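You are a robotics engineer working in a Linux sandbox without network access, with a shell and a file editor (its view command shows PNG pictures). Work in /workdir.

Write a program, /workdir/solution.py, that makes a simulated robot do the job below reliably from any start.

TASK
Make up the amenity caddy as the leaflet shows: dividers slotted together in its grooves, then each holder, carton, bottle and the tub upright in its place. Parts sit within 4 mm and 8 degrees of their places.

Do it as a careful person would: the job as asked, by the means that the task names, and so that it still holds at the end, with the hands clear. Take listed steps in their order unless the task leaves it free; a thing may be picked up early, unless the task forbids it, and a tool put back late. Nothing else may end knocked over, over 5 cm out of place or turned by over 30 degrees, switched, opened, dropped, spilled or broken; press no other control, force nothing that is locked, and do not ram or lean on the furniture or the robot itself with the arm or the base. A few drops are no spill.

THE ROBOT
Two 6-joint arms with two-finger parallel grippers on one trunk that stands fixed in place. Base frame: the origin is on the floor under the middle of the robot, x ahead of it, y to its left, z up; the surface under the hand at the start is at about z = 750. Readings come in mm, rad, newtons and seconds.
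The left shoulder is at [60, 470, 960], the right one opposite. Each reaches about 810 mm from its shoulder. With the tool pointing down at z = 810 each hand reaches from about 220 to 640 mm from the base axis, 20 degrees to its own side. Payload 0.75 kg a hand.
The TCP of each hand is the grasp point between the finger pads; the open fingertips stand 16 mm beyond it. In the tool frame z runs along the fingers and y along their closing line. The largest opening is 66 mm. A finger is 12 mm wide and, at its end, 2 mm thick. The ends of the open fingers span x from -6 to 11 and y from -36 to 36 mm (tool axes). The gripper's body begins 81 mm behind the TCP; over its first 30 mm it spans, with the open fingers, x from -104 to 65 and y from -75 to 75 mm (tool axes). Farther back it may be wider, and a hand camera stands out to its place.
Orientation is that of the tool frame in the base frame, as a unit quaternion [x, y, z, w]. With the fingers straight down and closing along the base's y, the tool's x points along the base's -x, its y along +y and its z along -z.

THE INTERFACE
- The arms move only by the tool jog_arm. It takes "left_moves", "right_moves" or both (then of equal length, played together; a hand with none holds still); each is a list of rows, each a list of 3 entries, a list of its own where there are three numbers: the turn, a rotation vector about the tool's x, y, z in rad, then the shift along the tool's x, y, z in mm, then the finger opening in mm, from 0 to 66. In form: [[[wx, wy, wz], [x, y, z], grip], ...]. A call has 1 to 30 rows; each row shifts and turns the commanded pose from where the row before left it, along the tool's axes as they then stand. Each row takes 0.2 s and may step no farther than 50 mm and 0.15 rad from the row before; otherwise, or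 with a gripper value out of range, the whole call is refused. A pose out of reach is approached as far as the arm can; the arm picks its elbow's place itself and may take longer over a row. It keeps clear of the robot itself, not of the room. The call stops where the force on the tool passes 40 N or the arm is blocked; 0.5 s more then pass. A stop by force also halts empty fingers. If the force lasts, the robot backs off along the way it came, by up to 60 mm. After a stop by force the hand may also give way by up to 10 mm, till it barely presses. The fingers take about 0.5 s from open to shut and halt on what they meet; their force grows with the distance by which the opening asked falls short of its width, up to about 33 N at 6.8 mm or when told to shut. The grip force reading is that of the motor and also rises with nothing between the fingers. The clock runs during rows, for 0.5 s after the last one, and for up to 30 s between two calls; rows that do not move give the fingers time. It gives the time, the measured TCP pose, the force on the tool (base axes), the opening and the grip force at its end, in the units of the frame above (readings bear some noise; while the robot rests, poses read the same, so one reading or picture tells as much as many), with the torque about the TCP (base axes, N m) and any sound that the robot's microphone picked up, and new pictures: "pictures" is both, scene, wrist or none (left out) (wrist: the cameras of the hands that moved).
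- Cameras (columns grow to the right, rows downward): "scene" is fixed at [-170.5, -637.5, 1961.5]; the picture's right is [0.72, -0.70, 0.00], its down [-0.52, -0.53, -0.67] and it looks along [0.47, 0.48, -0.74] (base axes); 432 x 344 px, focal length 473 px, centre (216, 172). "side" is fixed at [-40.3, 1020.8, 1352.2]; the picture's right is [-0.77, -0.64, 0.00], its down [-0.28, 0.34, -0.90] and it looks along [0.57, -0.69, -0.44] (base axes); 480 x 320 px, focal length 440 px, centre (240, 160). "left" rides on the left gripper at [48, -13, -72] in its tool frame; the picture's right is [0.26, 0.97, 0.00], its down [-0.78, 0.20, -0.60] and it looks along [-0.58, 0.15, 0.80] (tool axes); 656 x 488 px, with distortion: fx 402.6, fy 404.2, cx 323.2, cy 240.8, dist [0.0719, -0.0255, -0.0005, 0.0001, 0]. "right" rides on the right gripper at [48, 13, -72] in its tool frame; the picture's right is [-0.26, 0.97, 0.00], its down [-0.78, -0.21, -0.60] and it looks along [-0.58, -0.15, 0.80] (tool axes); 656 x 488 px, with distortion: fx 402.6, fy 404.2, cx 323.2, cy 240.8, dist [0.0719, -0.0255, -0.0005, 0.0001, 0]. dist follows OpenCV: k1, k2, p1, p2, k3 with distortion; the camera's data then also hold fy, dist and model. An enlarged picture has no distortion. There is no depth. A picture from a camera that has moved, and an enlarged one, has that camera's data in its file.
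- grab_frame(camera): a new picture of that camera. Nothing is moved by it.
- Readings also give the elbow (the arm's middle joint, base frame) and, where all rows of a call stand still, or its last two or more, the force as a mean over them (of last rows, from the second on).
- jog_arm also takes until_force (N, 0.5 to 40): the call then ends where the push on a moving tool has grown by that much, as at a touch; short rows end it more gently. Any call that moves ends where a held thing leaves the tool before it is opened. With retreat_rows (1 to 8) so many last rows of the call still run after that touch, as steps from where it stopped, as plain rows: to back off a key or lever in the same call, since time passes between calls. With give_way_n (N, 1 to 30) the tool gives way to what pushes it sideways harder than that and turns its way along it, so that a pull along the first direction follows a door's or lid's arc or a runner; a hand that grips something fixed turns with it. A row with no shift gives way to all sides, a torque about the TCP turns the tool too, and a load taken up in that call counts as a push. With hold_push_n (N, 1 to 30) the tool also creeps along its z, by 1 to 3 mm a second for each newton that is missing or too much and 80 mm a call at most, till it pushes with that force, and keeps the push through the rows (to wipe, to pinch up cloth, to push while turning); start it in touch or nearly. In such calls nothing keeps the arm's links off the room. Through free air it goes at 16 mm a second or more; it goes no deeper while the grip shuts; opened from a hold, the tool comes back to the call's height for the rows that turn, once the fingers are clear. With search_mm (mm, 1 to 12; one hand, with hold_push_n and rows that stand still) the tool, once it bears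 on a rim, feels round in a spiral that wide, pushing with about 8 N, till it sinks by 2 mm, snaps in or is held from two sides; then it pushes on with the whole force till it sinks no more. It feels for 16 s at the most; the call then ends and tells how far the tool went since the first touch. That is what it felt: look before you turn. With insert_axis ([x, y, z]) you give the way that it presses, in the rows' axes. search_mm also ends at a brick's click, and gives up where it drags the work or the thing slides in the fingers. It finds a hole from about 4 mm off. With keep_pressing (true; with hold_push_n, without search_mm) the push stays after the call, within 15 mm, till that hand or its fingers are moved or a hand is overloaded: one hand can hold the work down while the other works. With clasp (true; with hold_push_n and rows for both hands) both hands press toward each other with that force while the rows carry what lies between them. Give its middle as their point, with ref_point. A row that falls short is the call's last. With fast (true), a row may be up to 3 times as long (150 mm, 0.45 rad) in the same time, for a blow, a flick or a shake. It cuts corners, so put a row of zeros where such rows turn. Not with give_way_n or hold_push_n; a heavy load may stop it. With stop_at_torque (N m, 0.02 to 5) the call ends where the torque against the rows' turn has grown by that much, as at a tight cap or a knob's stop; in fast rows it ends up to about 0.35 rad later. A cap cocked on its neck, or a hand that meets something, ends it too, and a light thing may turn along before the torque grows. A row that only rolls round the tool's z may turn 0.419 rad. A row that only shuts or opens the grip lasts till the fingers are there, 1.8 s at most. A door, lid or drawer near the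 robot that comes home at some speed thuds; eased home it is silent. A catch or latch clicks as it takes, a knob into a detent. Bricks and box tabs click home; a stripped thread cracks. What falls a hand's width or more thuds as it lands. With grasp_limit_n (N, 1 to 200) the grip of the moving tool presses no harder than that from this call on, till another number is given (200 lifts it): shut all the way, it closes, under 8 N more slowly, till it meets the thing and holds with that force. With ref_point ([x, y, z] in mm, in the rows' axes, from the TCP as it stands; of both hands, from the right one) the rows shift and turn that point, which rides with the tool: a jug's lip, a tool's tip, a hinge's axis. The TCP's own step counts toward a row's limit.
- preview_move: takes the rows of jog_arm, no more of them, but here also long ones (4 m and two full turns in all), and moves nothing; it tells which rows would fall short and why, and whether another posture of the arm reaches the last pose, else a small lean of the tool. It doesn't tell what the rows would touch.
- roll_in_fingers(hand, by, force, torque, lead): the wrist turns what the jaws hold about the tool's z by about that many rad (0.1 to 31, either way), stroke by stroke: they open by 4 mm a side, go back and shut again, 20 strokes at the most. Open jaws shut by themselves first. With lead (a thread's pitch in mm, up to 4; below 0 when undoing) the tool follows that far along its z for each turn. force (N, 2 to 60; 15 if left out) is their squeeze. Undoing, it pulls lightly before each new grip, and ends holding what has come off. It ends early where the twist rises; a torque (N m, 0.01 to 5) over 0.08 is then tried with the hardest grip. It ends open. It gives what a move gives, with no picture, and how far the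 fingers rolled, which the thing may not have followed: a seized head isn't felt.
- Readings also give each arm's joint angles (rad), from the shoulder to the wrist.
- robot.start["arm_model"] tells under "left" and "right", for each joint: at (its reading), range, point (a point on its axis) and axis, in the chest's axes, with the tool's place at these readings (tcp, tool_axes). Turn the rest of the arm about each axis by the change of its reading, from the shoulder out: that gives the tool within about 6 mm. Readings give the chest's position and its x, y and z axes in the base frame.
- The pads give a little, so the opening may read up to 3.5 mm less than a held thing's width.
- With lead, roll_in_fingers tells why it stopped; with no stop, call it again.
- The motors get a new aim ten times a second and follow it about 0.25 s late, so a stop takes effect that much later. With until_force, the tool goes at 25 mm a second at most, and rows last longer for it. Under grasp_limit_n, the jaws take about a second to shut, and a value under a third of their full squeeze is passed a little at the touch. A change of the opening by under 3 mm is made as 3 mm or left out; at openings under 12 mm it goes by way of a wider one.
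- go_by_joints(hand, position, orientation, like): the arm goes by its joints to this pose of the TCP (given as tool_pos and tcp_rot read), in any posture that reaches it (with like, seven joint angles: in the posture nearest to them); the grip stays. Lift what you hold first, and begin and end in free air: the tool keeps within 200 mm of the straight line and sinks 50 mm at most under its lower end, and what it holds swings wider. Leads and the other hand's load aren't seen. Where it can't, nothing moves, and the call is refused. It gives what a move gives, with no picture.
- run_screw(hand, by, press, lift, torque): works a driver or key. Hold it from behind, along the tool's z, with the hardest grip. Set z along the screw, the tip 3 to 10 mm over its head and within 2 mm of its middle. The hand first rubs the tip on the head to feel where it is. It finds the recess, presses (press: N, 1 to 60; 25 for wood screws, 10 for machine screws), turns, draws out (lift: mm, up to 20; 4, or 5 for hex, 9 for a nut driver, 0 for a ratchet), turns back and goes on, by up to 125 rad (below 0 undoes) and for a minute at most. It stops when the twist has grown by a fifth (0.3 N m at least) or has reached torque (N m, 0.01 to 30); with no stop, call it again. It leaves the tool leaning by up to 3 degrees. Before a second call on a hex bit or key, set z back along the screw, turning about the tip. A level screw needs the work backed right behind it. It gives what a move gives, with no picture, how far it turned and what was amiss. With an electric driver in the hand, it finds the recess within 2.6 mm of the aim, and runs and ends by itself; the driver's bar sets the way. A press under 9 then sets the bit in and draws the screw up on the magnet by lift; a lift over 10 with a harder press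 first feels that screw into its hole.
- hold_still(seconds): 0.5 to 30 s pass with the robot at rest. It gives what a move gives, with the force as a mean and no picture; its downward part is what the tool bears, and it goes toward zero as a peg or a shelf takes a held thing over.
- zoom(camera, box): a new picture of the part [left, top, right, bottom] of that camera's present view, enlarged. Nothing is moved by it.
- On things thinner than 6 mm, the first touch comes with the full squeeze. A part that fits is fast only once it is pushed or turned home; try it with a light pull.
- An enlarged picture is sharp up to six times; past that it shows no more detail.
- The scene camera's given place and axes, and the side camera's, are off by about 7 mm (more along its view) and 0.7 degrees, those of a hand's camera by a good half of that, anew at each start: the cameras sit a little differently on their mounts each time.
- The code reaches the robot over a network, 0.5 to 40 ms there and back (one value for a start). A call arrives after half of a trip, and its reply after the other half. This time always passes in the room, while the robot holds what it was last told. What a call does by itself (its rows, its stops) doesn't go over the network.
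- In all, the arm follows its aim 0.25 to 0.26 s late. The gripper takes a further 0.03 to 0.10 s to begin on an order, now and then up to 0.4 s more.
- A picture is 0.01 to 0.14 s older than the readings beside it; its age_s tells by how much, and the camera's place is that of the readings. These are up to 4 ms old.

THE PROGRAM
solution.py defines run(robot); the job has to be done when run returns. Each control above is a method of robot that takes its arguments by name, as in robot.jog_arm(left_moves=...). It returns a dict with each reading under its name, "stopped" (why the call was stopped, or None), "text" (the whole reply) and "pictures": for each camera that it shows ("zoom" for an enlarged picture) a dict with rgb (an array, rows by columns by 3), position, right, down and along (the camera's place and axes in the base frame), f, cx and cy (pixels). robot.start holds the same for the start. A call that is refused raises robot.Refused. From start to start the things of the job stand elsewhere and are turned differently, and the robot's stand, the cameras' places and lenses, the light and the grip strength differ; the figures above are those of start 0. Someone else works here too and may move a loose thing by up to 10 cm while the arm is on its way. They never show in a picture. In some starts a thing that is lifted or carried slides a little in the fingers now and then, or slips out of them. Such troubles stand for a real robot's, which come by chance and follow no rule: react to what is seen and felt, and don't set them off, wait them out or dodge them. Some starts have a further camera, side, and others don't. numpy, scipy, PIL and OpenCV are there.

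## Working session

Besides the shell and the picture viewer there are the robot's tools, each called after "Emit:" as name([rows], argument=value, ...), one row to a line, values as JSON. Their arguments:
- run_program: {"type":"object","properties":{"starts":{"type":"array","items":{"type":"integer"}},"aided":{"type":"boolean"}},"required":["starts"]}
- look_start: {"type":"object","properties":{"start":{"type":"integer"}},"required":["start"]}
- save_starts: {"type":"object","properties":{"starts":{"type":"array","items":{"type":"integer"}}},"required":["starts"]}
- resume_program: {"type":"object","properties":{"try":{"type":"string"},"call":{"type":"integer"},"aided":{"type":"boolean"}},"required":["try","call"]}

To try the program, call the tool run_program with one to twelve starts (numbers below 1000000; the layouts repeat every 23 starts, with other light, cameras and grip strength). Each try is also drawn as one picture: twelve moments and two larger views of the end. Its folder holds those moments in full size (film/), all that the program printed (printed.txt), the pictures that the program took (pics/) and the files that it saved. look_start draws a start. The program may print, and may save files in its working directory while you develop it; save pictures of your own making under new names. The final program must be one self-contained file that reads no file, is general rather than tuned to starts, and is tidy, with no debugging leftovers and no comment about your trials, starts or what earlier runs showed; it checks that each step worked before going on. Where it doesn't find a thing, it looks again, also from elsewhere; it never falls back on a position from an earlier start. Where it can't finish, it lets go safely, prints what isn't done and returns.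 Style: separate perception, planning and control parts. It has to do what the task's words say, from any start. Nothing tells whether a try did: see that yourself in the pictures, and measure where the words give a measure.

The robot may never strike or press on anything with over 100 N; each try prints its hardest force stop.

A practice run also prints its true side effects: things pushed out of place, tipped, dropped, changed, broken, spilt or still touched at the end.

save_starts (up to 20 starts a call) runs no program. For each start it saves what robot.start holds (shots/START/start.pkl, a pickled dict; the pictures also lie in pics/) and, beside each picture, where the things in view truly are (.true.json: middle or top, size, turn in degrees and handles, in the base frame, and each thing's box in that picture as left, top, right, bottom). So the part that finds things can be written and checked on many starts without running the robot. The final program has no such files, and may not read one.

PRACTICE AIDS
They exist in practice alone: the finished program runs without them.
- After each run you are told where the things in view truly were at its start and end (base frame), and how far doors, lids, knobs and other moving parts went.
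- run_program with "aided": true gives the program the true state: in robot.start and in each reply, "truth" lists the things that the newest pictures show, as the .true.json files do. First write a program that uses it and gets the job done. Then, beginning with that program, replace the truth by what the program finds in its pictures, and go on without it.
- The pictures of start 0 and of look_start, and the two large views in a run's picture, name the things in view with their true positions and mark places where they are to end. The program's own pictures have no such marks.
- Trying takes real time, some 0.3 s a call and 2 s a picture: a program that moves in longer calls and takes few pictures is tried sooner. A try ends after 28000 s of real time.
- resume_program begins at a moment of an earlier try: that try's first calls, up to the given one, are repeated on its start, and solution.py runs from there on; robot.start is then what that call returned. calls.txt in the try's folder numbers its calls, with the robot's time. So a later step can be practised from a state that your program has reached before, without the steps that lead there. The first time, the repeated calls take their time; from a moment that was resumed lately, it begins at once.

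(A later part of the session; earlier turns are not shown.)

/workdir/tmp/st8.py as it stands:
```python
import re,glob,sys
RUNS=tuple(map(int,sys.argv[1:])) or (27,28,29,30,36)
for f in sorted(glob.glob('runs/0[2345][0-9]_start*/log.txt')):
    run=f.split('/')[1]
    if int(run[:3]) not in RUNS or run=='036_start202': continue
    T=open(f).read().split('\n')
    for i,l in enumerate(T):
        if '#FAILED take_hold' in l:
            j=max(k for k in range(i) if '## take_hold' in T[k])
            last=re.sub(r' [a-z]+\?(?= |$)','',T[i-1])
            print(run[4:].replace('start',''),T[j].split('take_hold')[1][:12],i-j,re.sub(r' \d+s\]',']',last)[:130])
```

Emit:
run_program(starts=[209,210,211,212,213,214,215,216,217,218,219,220])

```text
start 209: the program ran to its end; ended at 736 s after 526 calls; force stops 0; side effects: none; picture: runs/040_start209/film.png
truly, at the start (base frame, mm): amenity caddy middle [522.0, 29.0, 772.0], turned -87.0 degrees; long divider middle [467.0, 344.0, 772.0], turned -92.0 degrees; short divider middle [409.0, 414.0, 772.0], turned -92.0 degrees; short divider middle [405.0, 278.0, 772.0], turned -92.0 degrees; bottle holder middle [528.0, 427.0, 779.0], turned -118.0 degrees; bottle holder middle [545.0, 282.0, 779.0], turned -92.0 degrees; orange shampoo bottle middle [556.0, -274.0, 802.0], turned -2.0 degrees; white conditioner bottle middle [558.0, -178.0, 802.0], turned -91.0 degrees; green shower gel bottle middle [554.0, -352.0, 802.0], turned -91.0 degrees; pink lotion bottle middle [498.0, -176.0, 802.0], turned -117.0 degrees; blue dental kit carton middle [416.0, -316.0, 789.0], turned -91.0 degrees; yellow shower cap carton middle [419.0, -206.0, 789.0], turned -91.0 degrees; purple soap carton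 middle [497.0, -247.0, 786.0], turned 72.0 degrees; teal cotton pad tub middle [484.0, -318.0, 792.0], turned -91.0 degrees; toiletries tray middle [486.0, -263.0, 755.0], turned -91.0 degrees
truly, at the end (base frame, mm): amenity caddy middle [515.0, 23.0, 772.0], turned -90.0 degrees; long divider middle [504.0, 24.0, 777.0], turned -90.0 degrees; short divider middle [515.0, 54.0, 777.0], turned 0.0 degrees; short divider middle [514.0, -35.0, 777.0], turned 0.0 degrees; bottle holder middle [535.0, 10.0, 784.0], turned 88.0 degrees; bottle holder middle [536.0, 97.0, 784.0], turned -90.0 degrees; orange shampoo bottle middle [537.0, 117.0, 813.0], turned 106.0 degrees; white conditioner bottle middle [537.0, 78.0, 813.0], turned -105.0 degrees; green shower gel bottle middle [536.0, 31.0, 813.0], turned -60.0 degrees; pink lotion bottle middle [535.0, -8.0, 813.0], turned -87.0 degrees; blue dental kit carton middle [486.0, 96.0, 794.0], turned -90.0 degrees; yellow shower cap carton middle [486.0, 10.0, 794.0], turned -90.0 degrees; purple soap carton middle [485.0, -64.0, 791.0], turned -91.0 degrees; teal cotton pad tub middle [535.0, -65.0, 797.0], turned -62.0 degrees; fittings tray middle [484.0, 344.0, 759.0], turned -91.0 degrees; toiletries tray middle [486.0, -263.0, 755.0], turned -91.0 degrees
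calls 526 pics 192 sim 736s real 1707s cpu 59s

start 210: the program ran to its end; ended at 817 s after 576 calls; force stops 0; side effects: none; picture: runs/040_start210/film.png
truly, at the start (base frame, mm): amenity caddy middle [526.0, -13.0, 772.0], turned 90.0 degrees; long divider middle [466.0, 291.0, 772.0], turned -89.0 degrees; short divider middle [405.0, 358.0, 772.0], turned -89.0 degrees; short divider middle [408.0, 222.0, 772.0], turned -89.0 degrees; bottle holder middle [530.0, 350.0, 779.0], turned -98.0 degrees; bottle holder middle [547.0, 232.0, 779.0], turned -89.0 degrees; orange shampoo bottle middle [550.0, -324.0, 802.0], turned -90.0 degrees; white conditioner bottle middle [550.0, -208.0, 802.0], turned -90.0 degrees; green shower gel bottle middle [550.0, -382.0, 802.0], turned -90.0 degrees; pink lotion bottle middle [550.0, -266.0, 802.0], turned -90.0 degrees; blue dental kit carton middle [412.0, -350.0, 789.0], turned -90.0 degrees; yellow shower cap carton middle [412.0, -240.0, 789.0], turned -90.0 degrees; purple soap carton middle [472.0, -227.0, 786.0], turned -138.0 degrees; teal cotton pad tub middle [480.0, -350.0, 792.0], turned -90.0 degrees; toiletries tray middle [480.0, -295.0, 755.0], turned -90.0 degrees; yellow long-sleeved t-shirt middle [765.0, -156.0, 774.0], its own corners (two of the hem, then the upper outer ends) [[827.0, -116.0, 759.0], [831.0, -156.0, 756.0], [801.0, -234.0, 758.0], [688.0, -148.0, 756.0]], the middle of its top edge [789.0, -238.0, 756.0], 18% lying open
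truly, at the end (base frame, mm): amenity caddy middle [510.0, -3.0, 772.0], turned 92.0 degrees; long divider middle [520.0, -3.0, 777.0], turned 92.0 degrees; short divider middle [510.0, -34.0, 777.0], turned -178.0 degrees; short divider middle [508.0, 55.0, 777.0], turned -178.0 degrees; bottle holder middle [491.0, 8.0, 784.0], turned 92.0 degrees; bottle holder middle [493.0, -79.0, 784.0], turned -89.0 degrees; orange shampoo bottle middle [494.0, -98.0, 813.0], turned -28.0 degrees; white conditioner bottle middle [493.0, -60.0, 813.0], turned -133.0 degrees; green shower gel bottle middle [491.0, -12.0, 813.0], turned -48.0 degrees; pink lotion bottle middle [491.0, 27.0, 813.0], turned -27.0 degrees; blue dental kit carton middle [542.0, -75.0, 794.0], turned -89.0 degrees; yellow shower cap carton middle [540.0, 12.0, 794.0], turned -88.0 degrees; purple soap carton middle [537.0, 86.0, 791.0], turned 93.0 degrees; teal cotton pad tub middle [489.0, 85.0, 797.0], turned -14.0 degrees; toiletries tray middle [480.0, -295.0, 755.0], turned -90.0 degrees; fittings tray middle [484.0, 291.0, 759.0], turned -89.0 degrees
calls 576 pics 209 sim 817s real 1932s cpu 71s

start 211: the program ran to its end; ended at 1004 s after 686 calls; force stops 0; side effects: none; picture: runs/040_start211/film.png
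truly, at the start (base frame, mm): amenity caddy middle [533.0, 143.0, 772.0], turned -93.0 degrees; long divider middle [463.0, 435.0, 772.0], turned -90.0 degrees; short divider middle [404.0, 504.0, 772.0], turned -90.0 degrees; short divider middle [403.0, 368.0, 772.0], turned -90.0 degrees; bottle holder middle [545.0, 511.0, 779.0], turned -18.0 degrees; bottle holder middle [525.0, 395.0, 779.0], turned -100.0 degrees; orange shampoo bottle middle [550.0, -174.0, 802.0], turned -90.0 degrees; white conditioner bottle middle [550.0, -58.0, 802.0], turned -90.0 degrees; green shower gel bottle middle [550.0, -232.0, 802.0], turned -90.0 degrees; pink lotion bottle middle [550.0, -116.0, 802.0], turned -90.0 degrees; blue dental kit carton middle [412.0, -200.0, 789.0], turned -90.0 degrees; yellow shower cap carton middle [412.0, -90.0, 789.0], turned -90.0 degrees; purple soap carton middle [487.0, -65.0, 786.0], turned -139.0 degrees; teal cotton pad tub middle [472.0, -151.0, 792.0], turned -11.0 degrees; toiletries tray middle [480.0, -145.0, 755.0], turned -90.0 degrees; fittings tray middle [482.0, 435.0, 759.0], turned -90.0 degrees
truly, at the end (base frame, mm): amenity caddy middle [525.0, 158.0, 772.0], turned -90.0 degrees; long divider middle [515.0, 158.0, 777.0], turned -90.0 degrees; short divider middle [525.0, 188.0, 777.0], turned 0.0 degrees; short divider middle [524.0, 100.0, 777.0], turned 0.0 degrees; bottle holder middle [545.0, 143.0, 784.0], turned -90.0 degrees; bottle holder middle [545.0, 230.0, 784.0], turned -90.0 degrees; orange shampoo bottle middle [546.0, 250.0, 813.0], turned -13.0 degrees; white conditioner bottle middle [546.0, 210.0, 813.0], turned 4.0 degrees; green shower gel bottle middle [545.0, 162.0, 813.0], turned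 -56.0 degrees; pink lotion bottle middle [545.0, 124.0, 813.0], turned -30.0 degrees; blue dental kit carton middle [496.0, 231.0, 794.0], turned -90.0 degrees; yellow shower cap carton middle [497.0, 144.0, 794.0], turned -90.0 degrees; purple soap carton middle [496.0, 71.0, 791.0], turned -91.0 degrees; teal cotton pad tub middle [546.0, 71.0, 797.0], turned 31.0 degrees; fittings tray middle [483.0, 435.0, 759.0], turned -90.0 degrees; folded teal t-shirt middle [505.0, -448.0, 781.0], turned -89.0 degrees
calls 686 pics 246 sim 1004s real 2500s cpu 99s

start 212: the program ran to its end; ended at 818 s after 575 calls; force stops 0; side effects: none; picture: runs/040_start212/film.png
truly, at the start (base frame, mm): amenity caddy middle [514.0, -58.0, 772.0], turned -89.0 degrees; long divider middle [466.0, 239.0, 772.0], turned -90.0 degrees; short divider middle [406.0, 307.0, 772.0], turned -90.0 degrees; short divider middle [405.0, 171.0, 772.0], turned -90.0 degrees; bottle holder middle [546.0, 299.0, 779.0], turned -90.0 degrees; bottle holder middle [546.0, 179.0, 779.0], turned -90.0 degrees; orange shampoo bottle middle [550.0, -377.0, 802.0], turned -90.0 degrees; white conditioner bottle middle [511.0, -257.0, 802.0], turned -123.0 degrees; green shower gel bottle middle [550.0, -435.0, 802.0], turned -90.0 degrees; pink lotion bottle middle [551.0, -319.0, 802.0], turned -90.0 degrees; blue dental kit carton middle [412.0, -401.0, 789.0], turned -90.0 degrees; yellow shower cap carton middle [413.0, -291.0, 789.0], turned -90.0 degrees; purple soap carton middle [494.0, -318.0, 786.0], turned -6.0 degrees; teal cotton pad tub middle [480.0, -402.0, 792.0], turned -90.0 degrees; toiletries tray middle [481.0, -347.0, 755.0], turned -90.0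 degrees; fittings tray middle [484.0, 239.0, 759.0], turned -90.0 degrees
truly, at the end (base frame, mm): amenity caddy middle [497.0, -49.0, 772.0], turned -88.0 degrees; long divider middle [488.0, -49.0, 777.0], turned -88.0 degrees; short divider middle [496.0, -19.0, 777.0], turned 2.0 degrees; short divider middle [500.0, -107.0, 777.0], turned 2.0 degrees; bottle holder middle [514.0, 26.0, 784.0], turned -87.0 degrees; bottle holder middle [519.0, -62.0, 784.0], turned -88.0 degrees; orange shampoo bottle middle [513.0, 46.0, 813.0], turned -45.0 degrees; white conditioner bottle middle [515.0, 7.0, 813.0], turned -92.0 degrees; green shower gel bottle middle [519.0, -43.0, 813.0], turned -29.0 degrees; pink lotion bottle middle [521.0, -81.0, 813.0], turned -44.0 degrees; blue dental kit carton middle [465.0, 24.0, 794.0], turned -87.0 degrees; yellow shower cap carton middle [469.0, -64.0, 794.0], turned -88.0 degrees; purple soap carton middle [472.0, -138.0, 791.0], turned 92.0 degrees; teal cotton pad tub middle [522.0, -135.0, 797.0], turned -45.0 degrees; toiletries tray middle [481.0, -347.0, 755.0], turned -90.0 degrees; fittings tray middle [486.0, 239.0, 759.0], turned -90.0 degrees
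calls 575 pics 200 sim 818s real 1867s cpu 74s

start 213: the program ran to its end; ended at 730 s after 539 calls; force stops 0; side effects: none; picture: runs/040_start213/film.png
truly, at the start (base frame, mm): amenity caddy middle [530.0, 29.0, 772.0], turned -84.0 degrees; long divider middle [462.0, 340.0, 772.0], turned -90.0 degrees; short divider middle [402.0, 408.0, 772.0], turned -90.0 degrees; short divider middle [402.0, 272.0, 772.0], turned -90.0 degrees; bottle holder middle [542.0, 400.0, 779.0], turned -90.0 degrees; bottle holder middle [542.0, 280.0, 779.0], turned -90.0 degrees; orange shampoo bottle middle [556.0, -282.0, 802.0], turned -89.0 degrees; white conditioner bottle middle [554.0, -166.0, 802.0], turned -89.0 degrees; green shower gel bottle middle [557.0, -340.0, 802.0], turned -89.0 degrees; pink lotion bottle middle [555.0, -224.0, 802.0], turned -89.0 degrees; blue dental kit carton middle [418.0, -310.0, 789.0], turned -89.0 degrees; yellow shower cap carton middle [416.0, -200.0, 789.0], turned -89.0 degrees; purple soap carton middle [484.0, -194.0, 786.0], turned -89.0 degrees; teal cotton pad tub middle [486.0, -309.0, 792.0], turned -89.0 degrees; toiletries tray middle [485.0, -254.0, 755.0], turned -89.0 degrees; fittings tray middle [480.0, 340.0, 759.0], turned -90.0 degrees
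truly, at the end (base frame, mm): amenity caddy middle [521.0, 21.0, 772.0], turned -90.0 degrees; long divider middle [511.0, 21.0, 777.0], turned -91.0 degrees; short divider middle [521.0, 51.0, 777.0], turned 0.0 degrees; short divider middle [520.0, -37.0, 777.0], turned 0.0 degrees; bottle holder middle [540.0, 7.0, 784.0], turned -89.0 degrees; bottle holder middle [542.0, 96.0, 784.0], turned -89.0 degrees; orange shampoo bottle middle [543.0, 115.0, 813.0], turned -29.0 degrees; white conditioner bottle middle [543.0, 77.0, 813.0], turned -30.0 degrees; green shower gel bottle middle [540.0, 27.0, 813.0], turned -57.0 degrees; pink lotion bottle middle [541.0, -12.0, 813.0], turned -44.0 degrees; blue dental kit carton middle [493.0, 97.0, 794.0], turned -90.0 degrees; yellow shower cap carton middle [492.0, 6.0, 794.0], turned -91.0 degrees; purple soap carton middle [490.0, -66.0, 791.0], turned -91.0 degrees; teal cotton pad tub middle [541.0, -68.0, 797.0], turned -47.0 degrees; fittings tray middle [481.0, 340.0, 759.0], turned -90.0 degrees; toiletries tray middle [485.0, -254.0, 755.0], turned -89.0 degrees
calls 539 pics 196 sim 730s real 1792s cpu 57s

start 214: the program ran to its end; ended at 797 s after 570 calls; force stops 0; side effects: none; picture: runs/040_start214/film.png
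truly, at the start (base frame, mm): amenity caddy middle [511.0, 54.0, 772.0], turned -86.0 degrees; long divider middle [462.0, 340.0, 772.0], turned -90.0 degrees; short divider middle [402.0, 408.0, 772.0], turned -90.0 degrees; short divider middle [402.0, 272.0, 772.0], turned -90.0 degrees; bottle holder middle [542.0, 400.0, 779.0], turned -90.0 degrees; bottle holder middle [532.0, 303.0, 779.0], turned -20.0 degrees; orange shampoo bottle middle [550.0, -274.0, 802.0], turned -90.0 degrees; white conditioner bottle middle [550.0, -158.0, 802.0], turned -90.0 degrees; green shower gel bottle middle [550.0, -332.0, 802.0], turned -90.0 degrees; pink lotion bottle middle [550.0, -216.0, 802.0], turned -90.0 degrees; blue dental kit carton middle [412.0, -300.0, 789.0], turned -90.0 degrees; yellow shower cap carton middle [412.0, -190.0, 789.0], turned -90.0 degrees; purple soap carton middle [480.0, -185.0, 786.0], turned -90.0 degrees; teal cotton pad tub middle [480.0, -300.0, 792.0], turned -90.0 degrees; toiletries tray middle [480.0, -245.0, 755.0], turned -90.0 degrees; fittings tray middle [480.0, 340.0, 759.0], turned -90.0 degrees
truly, at the end (base frame, mm): amenity caddy middle [491.0, 51.0, 772.0], turned -92.0 degrees; long divider middle [481.0, 51.0, 777.0], turned -92.0 degrees; short divider middle [492.0, 80.0, 777.0], turned -2.0 degrees; short divider middle [489.0, -8.0, 777.0], turned -2.0 degrees; bottle holder middle [512.0, 34.0, 784.0], turned -92.0 degrees; bottle holder middle [514.0, 123.0, 784.0], turned -92.0 degrees; orange shampoo bottle middle [515.0, 143.0, 813.0], turned -47.0 degrees; white conditioner bottle middle [513.0, 104.0, 813.0], turned 17.0 degrees; green shower gel bottle middle [513.0, 53.0, 813.0], turned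 -40.0 degrees; pink lotion bottle middle [512.0, 14.0, 813.0], turned -53.0 degrees; blue dental kit carton middle [465.0, 125.0, 794.0], turned -91.0 degrees; yellow shower cap carton middle [462.0, 36.0, 794.0], turned -92.0 degrees; purple soap carton middle [458.0, -38.0, 791.0], turned -92.0 degrees; teal cotton pad tub middle [509.0, -38.0, 797.0], turned -47.0 degrees; fittings tray middle [480.0, 340.0, 759.0], turned -90.0 degrees; toiletries tray middle [480.0, -245.0, 755.0], turned -90.0 degrees
calls 570 pics 204 sim 797s real 1960s cpu 70s

start 215: the program ran to its end; ended at 762 s after 557 calls; force stops 0; side effects: none; picture: runs/040_start215/film.png
truly, at the start (base frame, mm): amenity caddy middle [523.0, 83.0, 772.0], turned -85.0 degrees; long divider middle [462.0, 386.0, 772.0], turned -90.0 degrees; short divider middle [402.0, 454.0, 772.0], turned -90.0 degrees; short divider middle [402.0, 318.0, 772.0], turned -90.0 degrees; bottle holder middle [542.0, 446.0, 779.0], turned -90.0 degrees; bottle holder middle [542.0, 326.0, 779.0], turned -90.0 degrees; orange shampoo bottle middle [550.0, -224.0, 802.0], turned -90.0 degrees; white conditioner bottle middle [550.0, -108.0, 802.0], turned -90.0 degrees; green shower gel bottle middle [550.0, -282.0, 802.0], turned -90.0 degrees; pink lotion bottle middle [550.0, -166.0, 802.0], turned -90.0 degrees; blue dental kit carton middle [412.0, -250.0, 789.0], turned -90.0 degrees; yellow shower cap carton middle [412.0, -140.0, 789.0], turned -90.0 degrees; purple soap carton middle [466.0, -123.0, 786.0], turned 103.0 degrees; teal cotton pad tub middle [489.0, -227.0, 792.0], turned 176.0 degrees; fittings tray middle [480.0, 386.0, 759.0], turned -90.0 degrees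; toiletries tray middle [480.0, -195.0, 755.0], turned -90.0 degrees
truly, at the end (base frame, mm): amenity caddy middle [511.0, 78.0, 772.0], turned -91.0 degrees; long divider middle [502.0, 78.0, 777.0], turned -91.0 degrees; short divider middle [510.0, 20.0, 777.0], turned -1.0 degrees; short divider middle [512.0, 108.0, 777.0], turned -1.0 degrees; bottle holder middle [532.0, 64.0, 784.0], turned -91.0 degrees; bottle holder middle [533.0, 152.0, 784.0], turned -91.0 degrees; orange shampoo bottle middle [533.0, 172.0, 813.0], turned -28.0 degrees; white conditioner bottle middle [532.0, 133.0, 813.0], turned 1.0 degrees; green shower gel bottle middle [533.0, 83.0, 813.0], turned -45.0 degrees; pink lotion bottle middle [532.0, 45.0, 813.0], turned -53.0 degrees; blue dental kit carton middle [484.0, 152.0, 794.0], turned -91.0 degrees; yellow shower cap carton middle [483.0, 64.0, 794.0], turned -91.0 degrees; purple soap carton middle [480.0, -10.0, 791.0], turned 88.0 degrees; teal cotton pad tub middle [529.0, -9.0, 797.0], turned -155.0 degrees; fittings tray middle [479.0, 386.0, 759.0], turned -90.0 degrees; toiletries tray middle [480.0, -195.0, 755.0], turned -90.0 degrees
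calls 557 pics 195 sim 762s real 1802s cpu 64s

start 216: the program ran to its end; ended at 770 s after 559 calls; force stops 0; side effects: none; picture: runs/040_start216/film.png
truly, at the start (base frame, mm): amenity caddy middle [496.0, -64.0, 772.0], turned -96.0 degrees; long divider middle [463.0, 240.0, 772.0], turned -91.0 degrees; short divider middle [403.0, 308.0, 772.0], turned -91.0 degrees; short divider middle [402.0, 172.0, 772.0], turned -91.0 degrees; bottle holder middle [543.0, 299.0, 779.0], turned -91.0 degrees; bottle holder middle [528.0, 149.0, 779.0], turned 96.0 degrees; orange shampoo bottle middle [555.0, -368.0, 802.0], turned -89.0 degrees; white conditioner bottle middle [553.0, -252.0, 802.0], turned -89.0 degrees; green shower gel bottle middle [556.0, -426.0, 802.0], turned -89.0 degrees; pink lotion bottle middle [554.0, -310.0, 802.0], turned -89.0 degrees; blue dental kit carton middle [417.0, -396.0, 789.0], turned -89.0 degrees; yellow shower cap carton middle [415.0, -286.0, 789.0], turned -89.0 degrees; purple soap carton middle [498.0, -290.0, 786.0], turned -58.0 degrees; teal cotton pad tub middle [485.0, -395.0, 792.0], turned -89.0 degrees; fittings tray middle [481.0, 240.0, 759.0], turned -91.0 degrees; toiletries tray middle [484.0, -340.0, 755.0], turned -89.0 degrees
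truly, at the end (base frame, mm): amenity caddy middle [482.0, -53.0, 772.0], turned -88.0 degrees; long divider middle [472.0, -53.0, 777.0], turned -88.0 degrees; short divider middle [481.0, -23.0, 777.0], turned 2.0 degrees; short divider middle [484.0, -111.0, 777.0], turned 2.0 degrees; bottle holder middle [501.0, 20.0, 784.0], turned -88.0 degrees; bottle holder middle [504.0, -67.0, 784.0], turned 92.0 degrees; orange shampoo bottle middle [501.0, 41.0, 813.0], turned -11.0 degrees; white conditioner bottle middle [502.0, 2.0, 813.0], turned -27.0 degrees; green shower gel bottle middle [504.0, -49.0, 813.0], turned -28.0 degrees; pink lotion bottle middle [506.0, -87.0, 813.0], turned -42.0 degrees; blue dental kit carton middle [450.0, 19.0, 794.0], turned -89.0 degrees; yellow shower cap carton middle [454.0, -69.0, 794.0], turned -88.0 degrees; purple soap carton middle [455.0, -142.0, 791.0], turned -88.0 degrees; teal cotton pad tub middle [507.0, -141.0, 797.0], turned -40.0 degrees; toiletries tray middle [484.0, -340.0, 755.0], turned -89.0 degrees; fittings tray middle [480.0, 240.0, 759.0], turned -91.0 degrees
calls 559 pics 200 sim 770s real 1771s cpu 68s

start 217: the program ran to its end; ended at 767 s after 550 calls; force stops 0; side effects: none; picture: runs/040_start217/film.png
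truly, at the start (base frame, mm): amenity caddy middle [566.0, 43.0, 772.0], turned -99.0 degrees; long divider middle [512.0, 340.0, 772.0], turned -90.0 degrees; short divider middle [452.0, 408.0, 772.0], turned -90.0 degrees; short divider middle [452.0, 272.0, 772.0], turned -90.0 degrees; bottle holder middle [591.0, 357.0, 779.0], turned -89.0 degrees; bottle holder middle [580.0, 239.0, 779.0], turned 173.0 degrees; orange shampoo bottle middle [600.0, -274.0, 802.0], turned -90.0 degrees; white conditioner bottle middle [600.0, -158.0, 802.0], turned -90.0 degrees; green shower gel bottle middle [600.0, -332.0, 802.0], turned -90.0 degrees; pink lotion bottle middle [543.0, -230.0, 802.0], turned 130.0 degrees; blue dental kit carton middle [462.0, -300.0, 789.0], turned -90.0 degrees; yellow shower cap carton middle [462.0, -190.0, 789.0], turned -90.0 degrees; purple soap carton middle [535.0, -165.0, 786.0], turned 151.0 degrees; teal cotton pad tub middle [526.0, -320.0, 792.0], turned -2.0 degrees; folded teal t-shirt middle [555.0, -548.0, 781.0], turned -89.0 degrees
truly, at the end (base frame, mm): amenity caddy middle [557.0, 34.0, 772.0], turned -91.0 degrees; long divider middle [547.0, 34.0, 777.0], turned -91.0 degrees; short divider middle [556.0, -25.0, 777.0], turned -1.0 degrees; short divider middle [558.0, 64.0, 777.0], turned -1.0 degrees; bottle holder middle [578.0, 20.0, 784.0], turned 89.0 degrees; bottle holder middle [577.0, 106.0, 784.0], turned 89.0 degrees; orange shampoo bottle middle [577.0, 125.0, 813.0], turned -16.0 degrees; white conditioner bottle middle [578.0, 87.0, 813.0], turned -60.0 degrees; green shower gel bottle middle [579.0, 40.0, 813.0], turned -46.0 degrees; pink lotion bottle middle [578.0, 0.0, 813.0], turned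 160.0 degrees; blue dental kit carton middle [528.0, 108.0, 794.0], turned -91.0 degrees; yellow shower cap carton middle [529.0, 21.0, 794.0], turned -92.0 degrees; purple soap carton middle [525.0, -54.0, 791.0], turned 88.0 degrees; teal cotton pad tub middle [574.0, -56.0, 797.0], turned 39.0 degrees; fittings tray middle [528.0, 340.0, 759.0], turned -90.0 degrees; toiletries tray middle [530.0, -245.0, 755.0], turned -90.0 degrees
calls 550 pics 200 sim 767s real 1892s cpu 63s

start 218: the program ran to its end; ended at 753 s after 545 calls; force stops 0; side effects: none; picture: runs/040_start218/film.png
truly, at the start (base frame, mm): amenity caddy middle [562.0, 58.0, 772.0], turned -90.0 degrees; long divider middle [512.0, 340.0, 772.0], turned -90.0 degrees; short divider middle [452.0, 408.0, 772.0], turned -90.0 degrees; short divider middle [452.0, 272.0, 772.0], turned -90.0 degrees; bottle holder middle [592.0, 400.0, 779.0], turned -90.0 degrees; bottle holder middle [577.0, 274.0, 779.0], turned 33.0 degrees; orange shampoo bottle middle [605.0, -277.0, 802.0], turned -92.0 degrees; white conditioner bottle middle [608.0, -161.0, 802.0], turned -92.0 degrees; green shower gel bottle middle [603.0, -335.0, 802.0], turned -92.0 degrees; pink lotion bottle middle [589.0, -221.0, 802.0], turned 8.0 degrees; blue dental kit carton middle [466.0, -299.0, 789.0], turned -92.0 degrees; yellow shower cap carton middle [469.0, -189.0, 789.0], turned -92.0 degrees; purple soap carton middle [537.0, -186.0, 786.0], turned -92.0 degrees; teal cotton pad tub middle [534.0, -301.0, 792.0], turned -92.0 degrees; fittings tray middle [530.0, 340.0, 759.0], turned -90.0 degrees; toiletries tray middle [536.0, -246.0, 755.0], turned -92.0 degrees
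truly, at the end (base frame, mm): amenity caddy middle [548.0, 44.0, 772.0], turned -92.0 degrees; long divider middle [538.0, 44.0, 777.0], turned -92.0 degrees; short divider middle [546.0, -14.0, 777.0], turned -2.0 degrees; short divider middle [549.0, 74.0, 777.0], turned -2.0 degrees; bottle holder middle [568.0, 29.0, 784.0], turned -91.0 degrees; bottle holder middle [570.0, 116.0, 784.0], turned -91.0 degrees; orange shampoo bottle middle [570.0, 135.0, 813.0], turned -33.0 degrees; white conditioner bottle middle [571.0, 96.0, 813.0], turned 10.0 degrees; green shower gel bottle middle [568.0, 48.0, 813.0], turned -48.0 degrees; pink lotion bottle middle [569.0, 10.0, 813.0], turned 35.0 degrees; blue dental kit carton middle [521.0, 118.0, 794.0], turned -91.0 degrees; yellow shower cap carton middle [520.0, 31.0, 794.0], turned -92.0 degrees; purple soap carton middle [514.0, -45.0, 791.0], turned -92.0 degrees; teal cotton pad tub middle [567.0, -46.0, 797.0], turned -50.0 degrees; fittings tray middle [530.0, 340.0, 759.0], turned -90.0 degrees; toiletries tray middle [536.0, -246.0, 755.0], turned -92.0 degrees
calls 545 pics 193 sim 753s real 1773s cpu 62s

start 219: the program ran to its end; ended at 815 s after 575 calls; force stops 0; side effects: none; picture: runs/040_start219/film.png
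truly, at the start (base frame, mm): amenity caddy middle [576.0, 83.0, 772.0], turned -97.0 degrees; long divider middle [517.0, 391.0, 772.0], turned -92.0 degrees; short divider middle [460.0, 461.0, 772.0], turned -92.0 degrees; short divider middle [455.0, 325.0, 772.0], turned -92.0 degrees; bottle holder middle [589.0, 442.0, 779.0], turned -104.0 degrees; bottle holder middle [595.0, 328.0, 779.0], turned -92.0 degrees; orange shampoo bottle middle [603.0, -233.0, 802.0], turned -91.0 degrees; white conditioner bottle middle [606.0, -117.0, 802.0], turned -91.0 degrees; green shower gel bottle middle [601.0, -291.0, 802.0], turned -91.0 degrees; pink lotion bottle middle [604.0, -175.0, 802.0], turned -91.0 degrees; blue dental kit carton middle [464.0, -255.0, 789.0], turned -91.0 degrees; yellow shower cap carton middle [467.0, -145.0, 789.0], turned -91.0 degrees; purple soap carton middle [552.0, -144.0, 786.0], turned 75.0 degrees; teal cotton pad tub middle [533.0, -285.0, 792.0], turned -28.0 degrees; fittings tray middle [535.0, 390.0, 759.0], turned -92.0 degrees; toiletries tray middle [533.0, -202.0, 755.0], turned -91.0 degrees
truly, at the end (base frame, mm): amenity caddy middle [561.0, 80.0, 772.0], turned -91.0 degrees; long divider middle [552.0, 80.0, 777.0], turned -91.0 degrees; short divider middle [561.0, 22.0, 777.0], turned -1.0 degrees; short divider middle [562.0, 110.0, 777.0], turned -1.0 degrees; bottle holder middle [582.0, 66.0, 784.0], turned 89.0 degrees; bottle holder middle [583.0, 152.0, 784.0], turned 90.0 degrees; orange shampoo bottle middle [583.0, 172.0, 813.0], turned -29.0 degrees; white conditioner bottle middle [583.0, 133.0, 813.0], turned 13.0 degrees; green shower gel bottle middle [583.0, 85.0, 813.0], turned -46.0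 degrees; pink lotion bottle middle [583.0, 47.0, 813.0], turned -33.0 degrees; blue dental kit carton middle [534.0, 155.0, 794.0], turned -91.0 degrees; yellow shower cap carton middle [532.0, 65.0, 794.0], turned -91.0 degrees; purple soap carton middle [531.0, -8.0, 791.0], turned 89.0 degrees; teal cotton pad tub middle [581.0, -8.0, 797.0], turned 14.0 degrees; fittings tray middle [528.0, 390.0, 759.0], turned -92.0 degrees; toiletries tray middle [533.0, -202.0, 755.0], turned -91.0 degrees
calls 575 pics 201 sim 815s real 1899s cpu 77s

start 220: the program ran to its end; ended at 794 s after 573 calls; force stops 0; side effects: none; picture: runs/040_start220/film.png
truly, at the start (base frame, mm): amenity caddy middle [526.0, -58.0, 772.0], turned -94.0 degrees; long divider middle [472.0, 240.0, 772.0], turned -90.0 degrees; short divider middle [413.0, 308.0, 772.0], turned -90.0 degrees; short divider middle [412.0, 172.0, 772.0], turned -90.0 degrees; bottle holder middle [530.0, 300.0, 779.0], turned 72.0 degrees; bottle holder middle [531.0, 167.0, 779.0], turned 112.0 degrees; orange shampoo bottle middle [550.0, -374.0, 802.0], turned -90.0 degrees; white conditioner bottle middle [550.0, -258.0, 802.0], turned -90.0 degrees; green shower gel bottle middle [550.0, -432.0, 802.0], turned -90.0 degrees; pink lotion bottle middle [550.0, -316.0, 802.0], turned -90.0 degrees; blue dental kit carton middle [412.0, -400.0, 789.0], turned -90.0 degrees; yellow shower cap carton middle [412.0, -290.0, 789.0], turned -90.0 degrees; purple soap carton middle [462.0, -332.0, 786.0], turned 103.0 degrees; teal cotton pad tub middle [480.0, -400.0, 792.0], turned -90.0 degrees; toiletries tray middle [480.0, -345.0, 755.0], turned -90.0 degrees; fittings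 tray middle [490.0, 240.0, 759.0], turned -90.0 degrees
truly, at the end (base frame, mm): amenity caddy middle [512.0, -56.0, 772.0], turned -88.0 degrees; long divider middle [502.0, -56.0, 777.0], turned -88.0 degrees; short divider middle [511.0, -26.0, 777.0], turned 2.0 degrees; short divider middle [514.0, -114.0, 777.0], turned 2.0 degrees; bottle holder middle [528.0, 18.0, 784.0], turned 93.0 degrees; bottle holder middle [534.0, -71.0, 784.0], turned 92.0 degrees; orange shampoo bottle middle [528.0, 38.0, 813.0], turned -10.0 degrees; white conditioner bottle middle [530.0, -1.0, 813.0], turned 0.0 degrees; green shower gel bottle middle [533.0, -52.0, 813.0], turned -27.0 degrees; pink lotion bottle middle [535.0, -90.0, 813.0], turned -44.0 degrees; blue dental kit carton middle [481.0, 16.0, 794.0], turned -88.0 degrees; yellow shower cap carton middle [484.0, -71.0, 794.0], turned -88.0 degrees; purple soap carton middle [484.0, -145.0, 791.0], turned 92.0 degrees; teal cotton pad tub middle [535.0, -143.0, 797.0], turned 2.0 degrees; toiletries tray middle [480.0, -345.0, 755.0], turned -90.0 degrees; fittings tray middle [488.0, 240.0, 759.0], turned -90.0 degrees
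calls 573 pics 204 sim 794s real 1867s cpu 68s
```

```bash
cd /workdir && cat dev/measure.py; head -1 tmp/end028.txt; cat > tmp/end040.txt <<'EOF'
209;515 23 772 -90;504 24 777 -90;515 54 777 0;514 -35 777 0;535 10 784 88;536 97 784 -90;537 117 813 106;537 78 813 -105;536 31 813 -60;535 -8 813 -87;486 96 794 -90;486 10 794 -90;485 -64 791 -91;535 -65 797 -62
210;510 -3 772 92;520 -3 777 92;510 -34 777 -178;508 55 777 -178;491 8 784 92;493 -79 784 -89;494 -98 813 -28;493 -60 813 -133;491 -12 813 -48;491 27 813 -27;542 -75 794 -89;540 12 794 -88;537 86 791 93;489 85 797 -14
211;525 158 772 -90;515 158 777 -90;525 188 777 0;524 100 777 0;545 143 784 -90;545 230 784 -90;546 250 813 -13;546 210 813 4;545 162 813 -56;545 124 813 -30;496 231 794 -90;497 144 794 -90;496 71 791 -91;546 71 797 31
212;497 -49 772 -88;488 -49 777 -88;496 -19 777 2;500 -107 777 2;514 26 784 -87;519 -62 784 -88;513 46 813 -45;515 7 813 -92;519 -43 813 -29;521 -81 813 -44;465 24 794 -87;469 -64 794 -88;472 -138 791 92;522 -135 797 -45
213;521 21 772 -90;511 21 777 -91;521 51 777 0;520 -37 777 0;540 7 784 -89;542 96 784 -89;543 115 813 -29;543 77 813 -30;540 27 813 -57;541 -12 813 -44;493 97 794 -90;492 6 794 -91;490 -66 791 -91;541 -68 797 -47
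214;491 51 772 -92;481 51 777 -92;492 80 777 -2;489 -8 777 -2;512 34 784 -92;514 123 784 -92;515 143 813 -47;513 104 813 17;513 53 813 -40;512 14 813 -53;465 125 794 -91;462 36 794 -92;458 -38 791 -92;509 -38 797 -47
215;511 78 772 -91;502 78 777 -91;510 20 777 -1;512 108 777 -1;532 64 784 -91;533 152 784 -91;533 172 813 -28;532 133 813 1;533 83 813 -45;532 45 813 -53;484 152 794 -91;483 64 794 -91;480 -10 791 88;529 -9 797 -155
216;482 -53 772 -88;472 -53 777 -88;481 -23 777 2;484 -111 777 2;501 20 784 -88;504 -67 784 92;501 41 813 -11;502 2 813 -27;504 -49 813 -28;506 -87 813 -42;450 19 794 -89;454 -69 794 -88;455 -142 791 -88;507 -141 797 -40
217;557 34 772 -91;547 34 777 -91;556 -25 777 -1;558 64 777 -1;578 20 784 89;577 106 784 89;577 125 813 -16;578 87 813 -60;579 40 813 -46;578 0 813 160;528 108 794 -91;529 21 794 -92;525 -54 791 88;574 -56 797 39
218;548 44 772 -92;538 44 777 -92;546 -14 777 -2;549 74 777 -2;568 29 784 -91;570 116 784 -91;570 135 813 -33;571 96 813 10;568 48 813 -48;569 10 813 35;521 118 794 -91;520 31 794 -92;514 -45 791 -92;567 -46 797 -50
219;561 80 772 -91;552 80 777 -91;561 22 777 -1;562 110 777 -1;582 66 784 89;583 152 784 90;583 172 813 -29;583 133 813 13;583 85 813 -46;583 47 813 -33;534 155 794 -91;532 65 794 -91;531 -8 791 89;581 -8 797 14
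220;512 -56 772 -88;502 -56 777 -88;511 -26 777 2;514 -114 777 2;528 18 784 93;534 -71 784 92;528 38 813 -10;530 -1 813 0;533 -52 813 -27;535 -90 813 -44;481 16 794 -88;484 -71 794 -88;484 -145 791 92;535 -143 797 2
EOF
python3 dev/measure.py tmp/end040.txt; python3 dev/sum.py 040 | sed -E 's/ draw@[0-9]+//g'; python3 tmp/st7.py 40; python3 tmp/st8.py 40; grep -c "left the tool" runs/040_*/calls.txt
```

```text
import sys,numpy as np
sys.path.insert(0,'dev'); import sol
from sol import *
def nominal(n):
    p,seat=PLACES[n]
    return seat if p=='caddy' else nominal(p)@seat
names=list(PLACES)
def kind(n):
    return {'long divider':'L','tub':'t','dental kit':'b','shower cap':'y','soap':'s','shampoo':'o','conditioner':'w','shower gel':'g','lotion':'p'}.get(n) or ('S' if 'short' in n else 'H')
ZS=dict(L=777,S=777,H=784,o=813,w=813,g=813,p=813,b=794,y=794,s=791,t=797)
for line in open(sys.argv[1]):
    st,*rest=line.split(';'); v=[np.array(r.split(),float) for r in rest]
    c=upright((v[0][0],v[0][1],0),v[0][3]*DEG); out=[]
    for k,q in zip('LSSHHowgpbyst',v[1:]):
        loc=carry(inverse(c),q[:3])
        d=min(np.linalg.norm(np.r_[(loc-nominal(n)[:3,3])[:2],q[2]-ZS[k]]) for n in names if kind(n)==k)
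        a=0 if k in 'owgpt' else abs((q[3]-v[0][3]+45)%90-45)
        out.append((d,a,k))
    print(st,'worst %.1f mm (%s), %.0f deg'%(max(out)[0],max(out)[2],max(o[1] for o in out)),' '.join('%s%.1f'%(k,d) for d,a,k in out))
160;518 29 772 -90;508 28 777 -90;518 58 777 0;517 -30 777 -1;539 13 784 89;539 103 784 -90;539 123 813 0;538 84 813 0;539 33 813 0;538 -5 813 0;488 102 794 -90;490 14 794 -91;486 -58 791 -91;538 -59 797 0
209 worst 3.1 mm (g), 2 deg L1.8 S1.5 S1.1 H1.5 H0.8 o1.9 w1.9 g3.1 p3.0 b1.1 y1.7 s1.3 t0.4
210 worst 4.1 mm (p), 1 deg L0.6 S1.8 S0.5 H3.3 H1.7 o1.5 w2.5 g3.5 p4.1 b0.7 y0.9 s0.4 t2.4
211 worst 2.4 mm (w), 1 deg L0.5 S0.5 S1.1 H0.6 H1.8 o1.5 w2.4 g1.0 p0.2 b1.1 y1.8 s1.5 t1.5
212 worst 2.9 mm (p), 1 deg L0.6 S0.5 S1.1 H0.9 H1.5 o1.5 w1.1 g2.0 p2.9 b0.5 y1.3 s1.7 t2.2
213 worst 2.9 mm (b), 1 deg L0.5 S0.5 S1.1 H1.3 H1.5 o1.9 w2.5 g1.6 p1.0 b2.9 y0.9 s1.8 t0.8
214 worst 3.0 mm (p), 1 deg L0.6 S0.5 S0.5 H2.2 H1.0 o0.7 w0.5 g2.8 p3.0 b1.4 y2.0 s1.9 t0.8
215 worst 2.0 mm (y), 1 deg L0.5 S0.5 S0.7 H1.3 H0.8 o1.1 w1.1 g1.7 p1.9 b1.5 y2.0 s0.4 t1.7
216 worst 2.7 mm (p), 1 deg L0.6 S0.5 S0.5 H1.9 H1.3 o2.0 w1.7 g2.6 p2.7 b0.7 y1.3 s0.4 t1.8
217 worst 2.7 mm (o), 1 deg L0.5 S0.5 S0.7 H1.3 H2.1 o2.7 w0.9 g2.1 p1.4 b0.6 y2.2 s0.8 t2.2
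218 worst 2.3 mm (y), 1 deg L0.6 S0.5 S0.5 H0.3 H1.3 o2.1 w1.7 g0.5 p2.1 b0.8 y2.3 s2.2 t2.1
219 worst 2.7 mm (p), 1 deg L0.5 S1.1 S0.7 H1.3 H1.5 o0.9 w1.2 g1.7 p2.7 b1.6 y1.4 s1.3 t1.4
220 worst 1.9 mm (g), 1 deg L0.6 S0.5 S0.5 H1.7 H1.7 o1.0 w0.4 g1.9 p1.7 b1.5 y1.3 s1.4 t0.6
209 surv@0i8 lodi@18h2i1e3 fishdi@88 seshdi@128s1 fiho@172 seho@202 tub@236 soap@269 shca@301 deki@332 shamp@366 condi@397 shge@430 lotio@464i4 push@509 736s
210 surv@0i8 lodi@18h2i1 fishdi@75 seshdi@117 fiho@158i1e8!ent seho@241ST<losi2 tub@293 soap@326 shca@357 deki@390 shamp@421 condi@453 shge@483 lotio@516i4 push@560 817s
211 surv@0i9<los<los<los lodi@21h4i3e2<los fishdi@103i2e2s3!sin!lowT!sie2 seshdi@211e6 fiho@283 seho@317 tub@350 soap@383ST<losi2 shca@428 deki@459 shamp@492 condi@524i2e2 shge@578 lotio@611i4 push@654 1004s
212 surv@0i7 lodi@16h3i2 fishdi@94 seshdi@135e3 fiho@185 seho@220 tub@254 soap@287e3 shca@329h2i1 deki@367 shamp@401 condi@434 shge@468 lotio@505i4 push@548 818s
213 surv@0i6 lodi@14h2i1e5 fishdi@93 seshdi@133s1 fiho@176 seho@208 tub@241 soap@274 shca@306 deki@336 shamp@369e2 condi@411 shge@443 lotio@477i4 push@522 730s
214 surv@0i7<los<los<los lodi@16h3i2<los fishdi@85e2 seshdi@132 fiho@176 seho@208 tub@241h2i1<los<los<los soap@278 shca@308h2i1 deki@345 shamp@377 condi@409e3 shge@451ST<losi2 lotio@499i4 push@544 797s
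215 surv@0i6 lodi@14h3i2s1 fishdi@92e2 seshdi@135 fiho@177 seho@209 tub@242s1 soap@277 shca@309 deki@342 shamp@375 condi@411 shge@446 lotio@482i4ST push@527 762s
216 surv@0i10 lodi@22h3i2e3 fishdi@108 seshdi@147 fiho@185 seho@219 tub@249 soap@283h2i1<los shca@322 deki@352 shamp@387 condi@422 shge@456 lotio@487i4 push@532 770s
217 surv@0i8 lodi@18h3i2e5<los fishdi@107e2 seshdi@149 fiho@190 seho@219 tub@254s1 soap@293 shca@324 deki@355 shamp@389 condi@420 shge@453 lotio@487i4 push@533 767s
218 surv@0i6 lodi@14h3i2e3 fishdi@102 seshdi@145 fiho@186 seho@219 tub@250 soap@286 shca@317 deki@347 shamp@379 condi@412 shge@444 lotio@475i4 push@519 753s
219 surv@0i8<los<los lodi@19h3i2e2 fishdi@99e4 seshdi@158s1 fiho@204 seho@241 tub@277 soap@310 shca@339 deki@370 shamp@402 condi@438 shge@472 lotio@506i4 push@548 815s
220 surv@0i10 lodi@22h4i3e3<los fishdi@115 seshdi@155 fiho@194e2 seho@232 tub@265 soap@298 shca@330e2 deki@367 shamp@401 condi@433 shge@467 lotio@502i4 push@546 794s
lodi    n12 enter [0 4 2 4 0 2] sinkstir [11  1] plan [ 0 12] off>3 0 >5 0 unseen p0 e0 s0 r0 {'Ftake_hold': 3}
fishdi  n12 enter [0 7 3 0 2] sinkstir [11  0  0  1] plan [ 0 11  0  0  1] off>3 1 >5 0 unseen p0 e0 s0 r0 {'Fapproach': 1, 'Flower': 2, '#put_down': 1}
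seshdi  n12 enter [ 0 10  0  1  0  0  1] sinkstir [9 3] plan [ 0 12] off>3 0 >5 0 unseen p0 e0 s0 r0 {}
fiho    n12 enter [ 0 10  1  0  0  0  0  0  1] sinkstir [12] plan [ 0 11  1] off>3 0 >5 0 unseen p0 e0 s0 r0 {'Fenter': 1}
seho    n12 enter [ 0 12] sinkstir [12] plan [ 0 11  1] off>3 1 >5 0 unseen p0 e0 s0 r0 {}
tub     n12 enter [ 0 12] sinkstir [10  2] plan [ 0 12] off>3 3 >5 2 unseen p0 e0 s0 r0 {'Ftake_hold': 1}
soap    n12 enter [ 0 11  0  1] sinkstir [12] plan [ 0 12] off>3 1 >5 0 unseen p0 e0 s0 r0 {'Ftake_hold': 1}
shca    n12 enter [ 0 11  1] sinkstir [12] plan [ 0 12] off>3 2 >5 0 unseen p0 e0 s0 r0 {'Ftake_hold': 2}
deki    n12 enter [ 0 12] sinkstir [12] plan [ 0 12] off>3 1 >5 1 unseen p0 e0 s0 r0 {}
shamp   n12 enter [ 0 11  1] sinkstir [12] plan [ 0 12] off>3 1 >5 0 unseen p0 e0 s0 r0 {}
condi   n12 enter [ 0 10  1  1] sinkstir [12] plan [ 0 11  0  1] off>3 0 >5 0 unseen p0 e0 s0 r0 {}
shge    n12 enter [ 0 12] sinkstir [12] plan [ 0 11  1] off>3 0 >5 0 unseen p0 e0 s0 r0 {}
lotio   n12 enter [ 0 12] sinkstir [12] plan [ 0 12] off>3 1 >5 0 unseen p0 e0 s0 r0 {}
211  long divide 3 [55] look l lodi+89/109~8 caddy+95/95~13 fitr+94/63~4 seshdi?33/11 fiho!11/150
212  shower cap 3 [331] look r shca+100/51~4 caddy+94/136~2 fiho+97/33 seho+93/54 tub+81/24 condi!40/21
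214  tub 4 [244] look r tub!10/94 totr?53/37 shamp!3/65 shge!1/74
214  shower cap 3 [310] look r shca+95/101~3 caddy+72/106 fiho+95/31 condi!32/27
216  soap 5 [287] look r soap!1/127 shamp+86/41 condi+68/83 lotio+80/43
217  caddy 3 [20] look r right?56/63 caddy!18/324 fitr?53/34 lodi+71/61 fiho+83/93~15 seho+59/64
220  caddy 5 [26] look r caddy!23/295 fitr?0/8 lodi+75/81 seho+95/40
runs/040_start209/calls.txt:0
runs/040_start210/calls.txt:0
runs/040_start211/calls.txt:0
runs/040_start212/calls.txt:0
runs/040_start213/calls.txt:0
runs/040_start214/calls.txt:0
runs/040_start215/calls.txt:0
runs/040_start216/calls.txt:0
runs/040_start217/calls.txt:0
runs/040_start218/calls.txt:0
runs/040_start219/calls.txt:0
runs/040_start220/calls.txt:0
```

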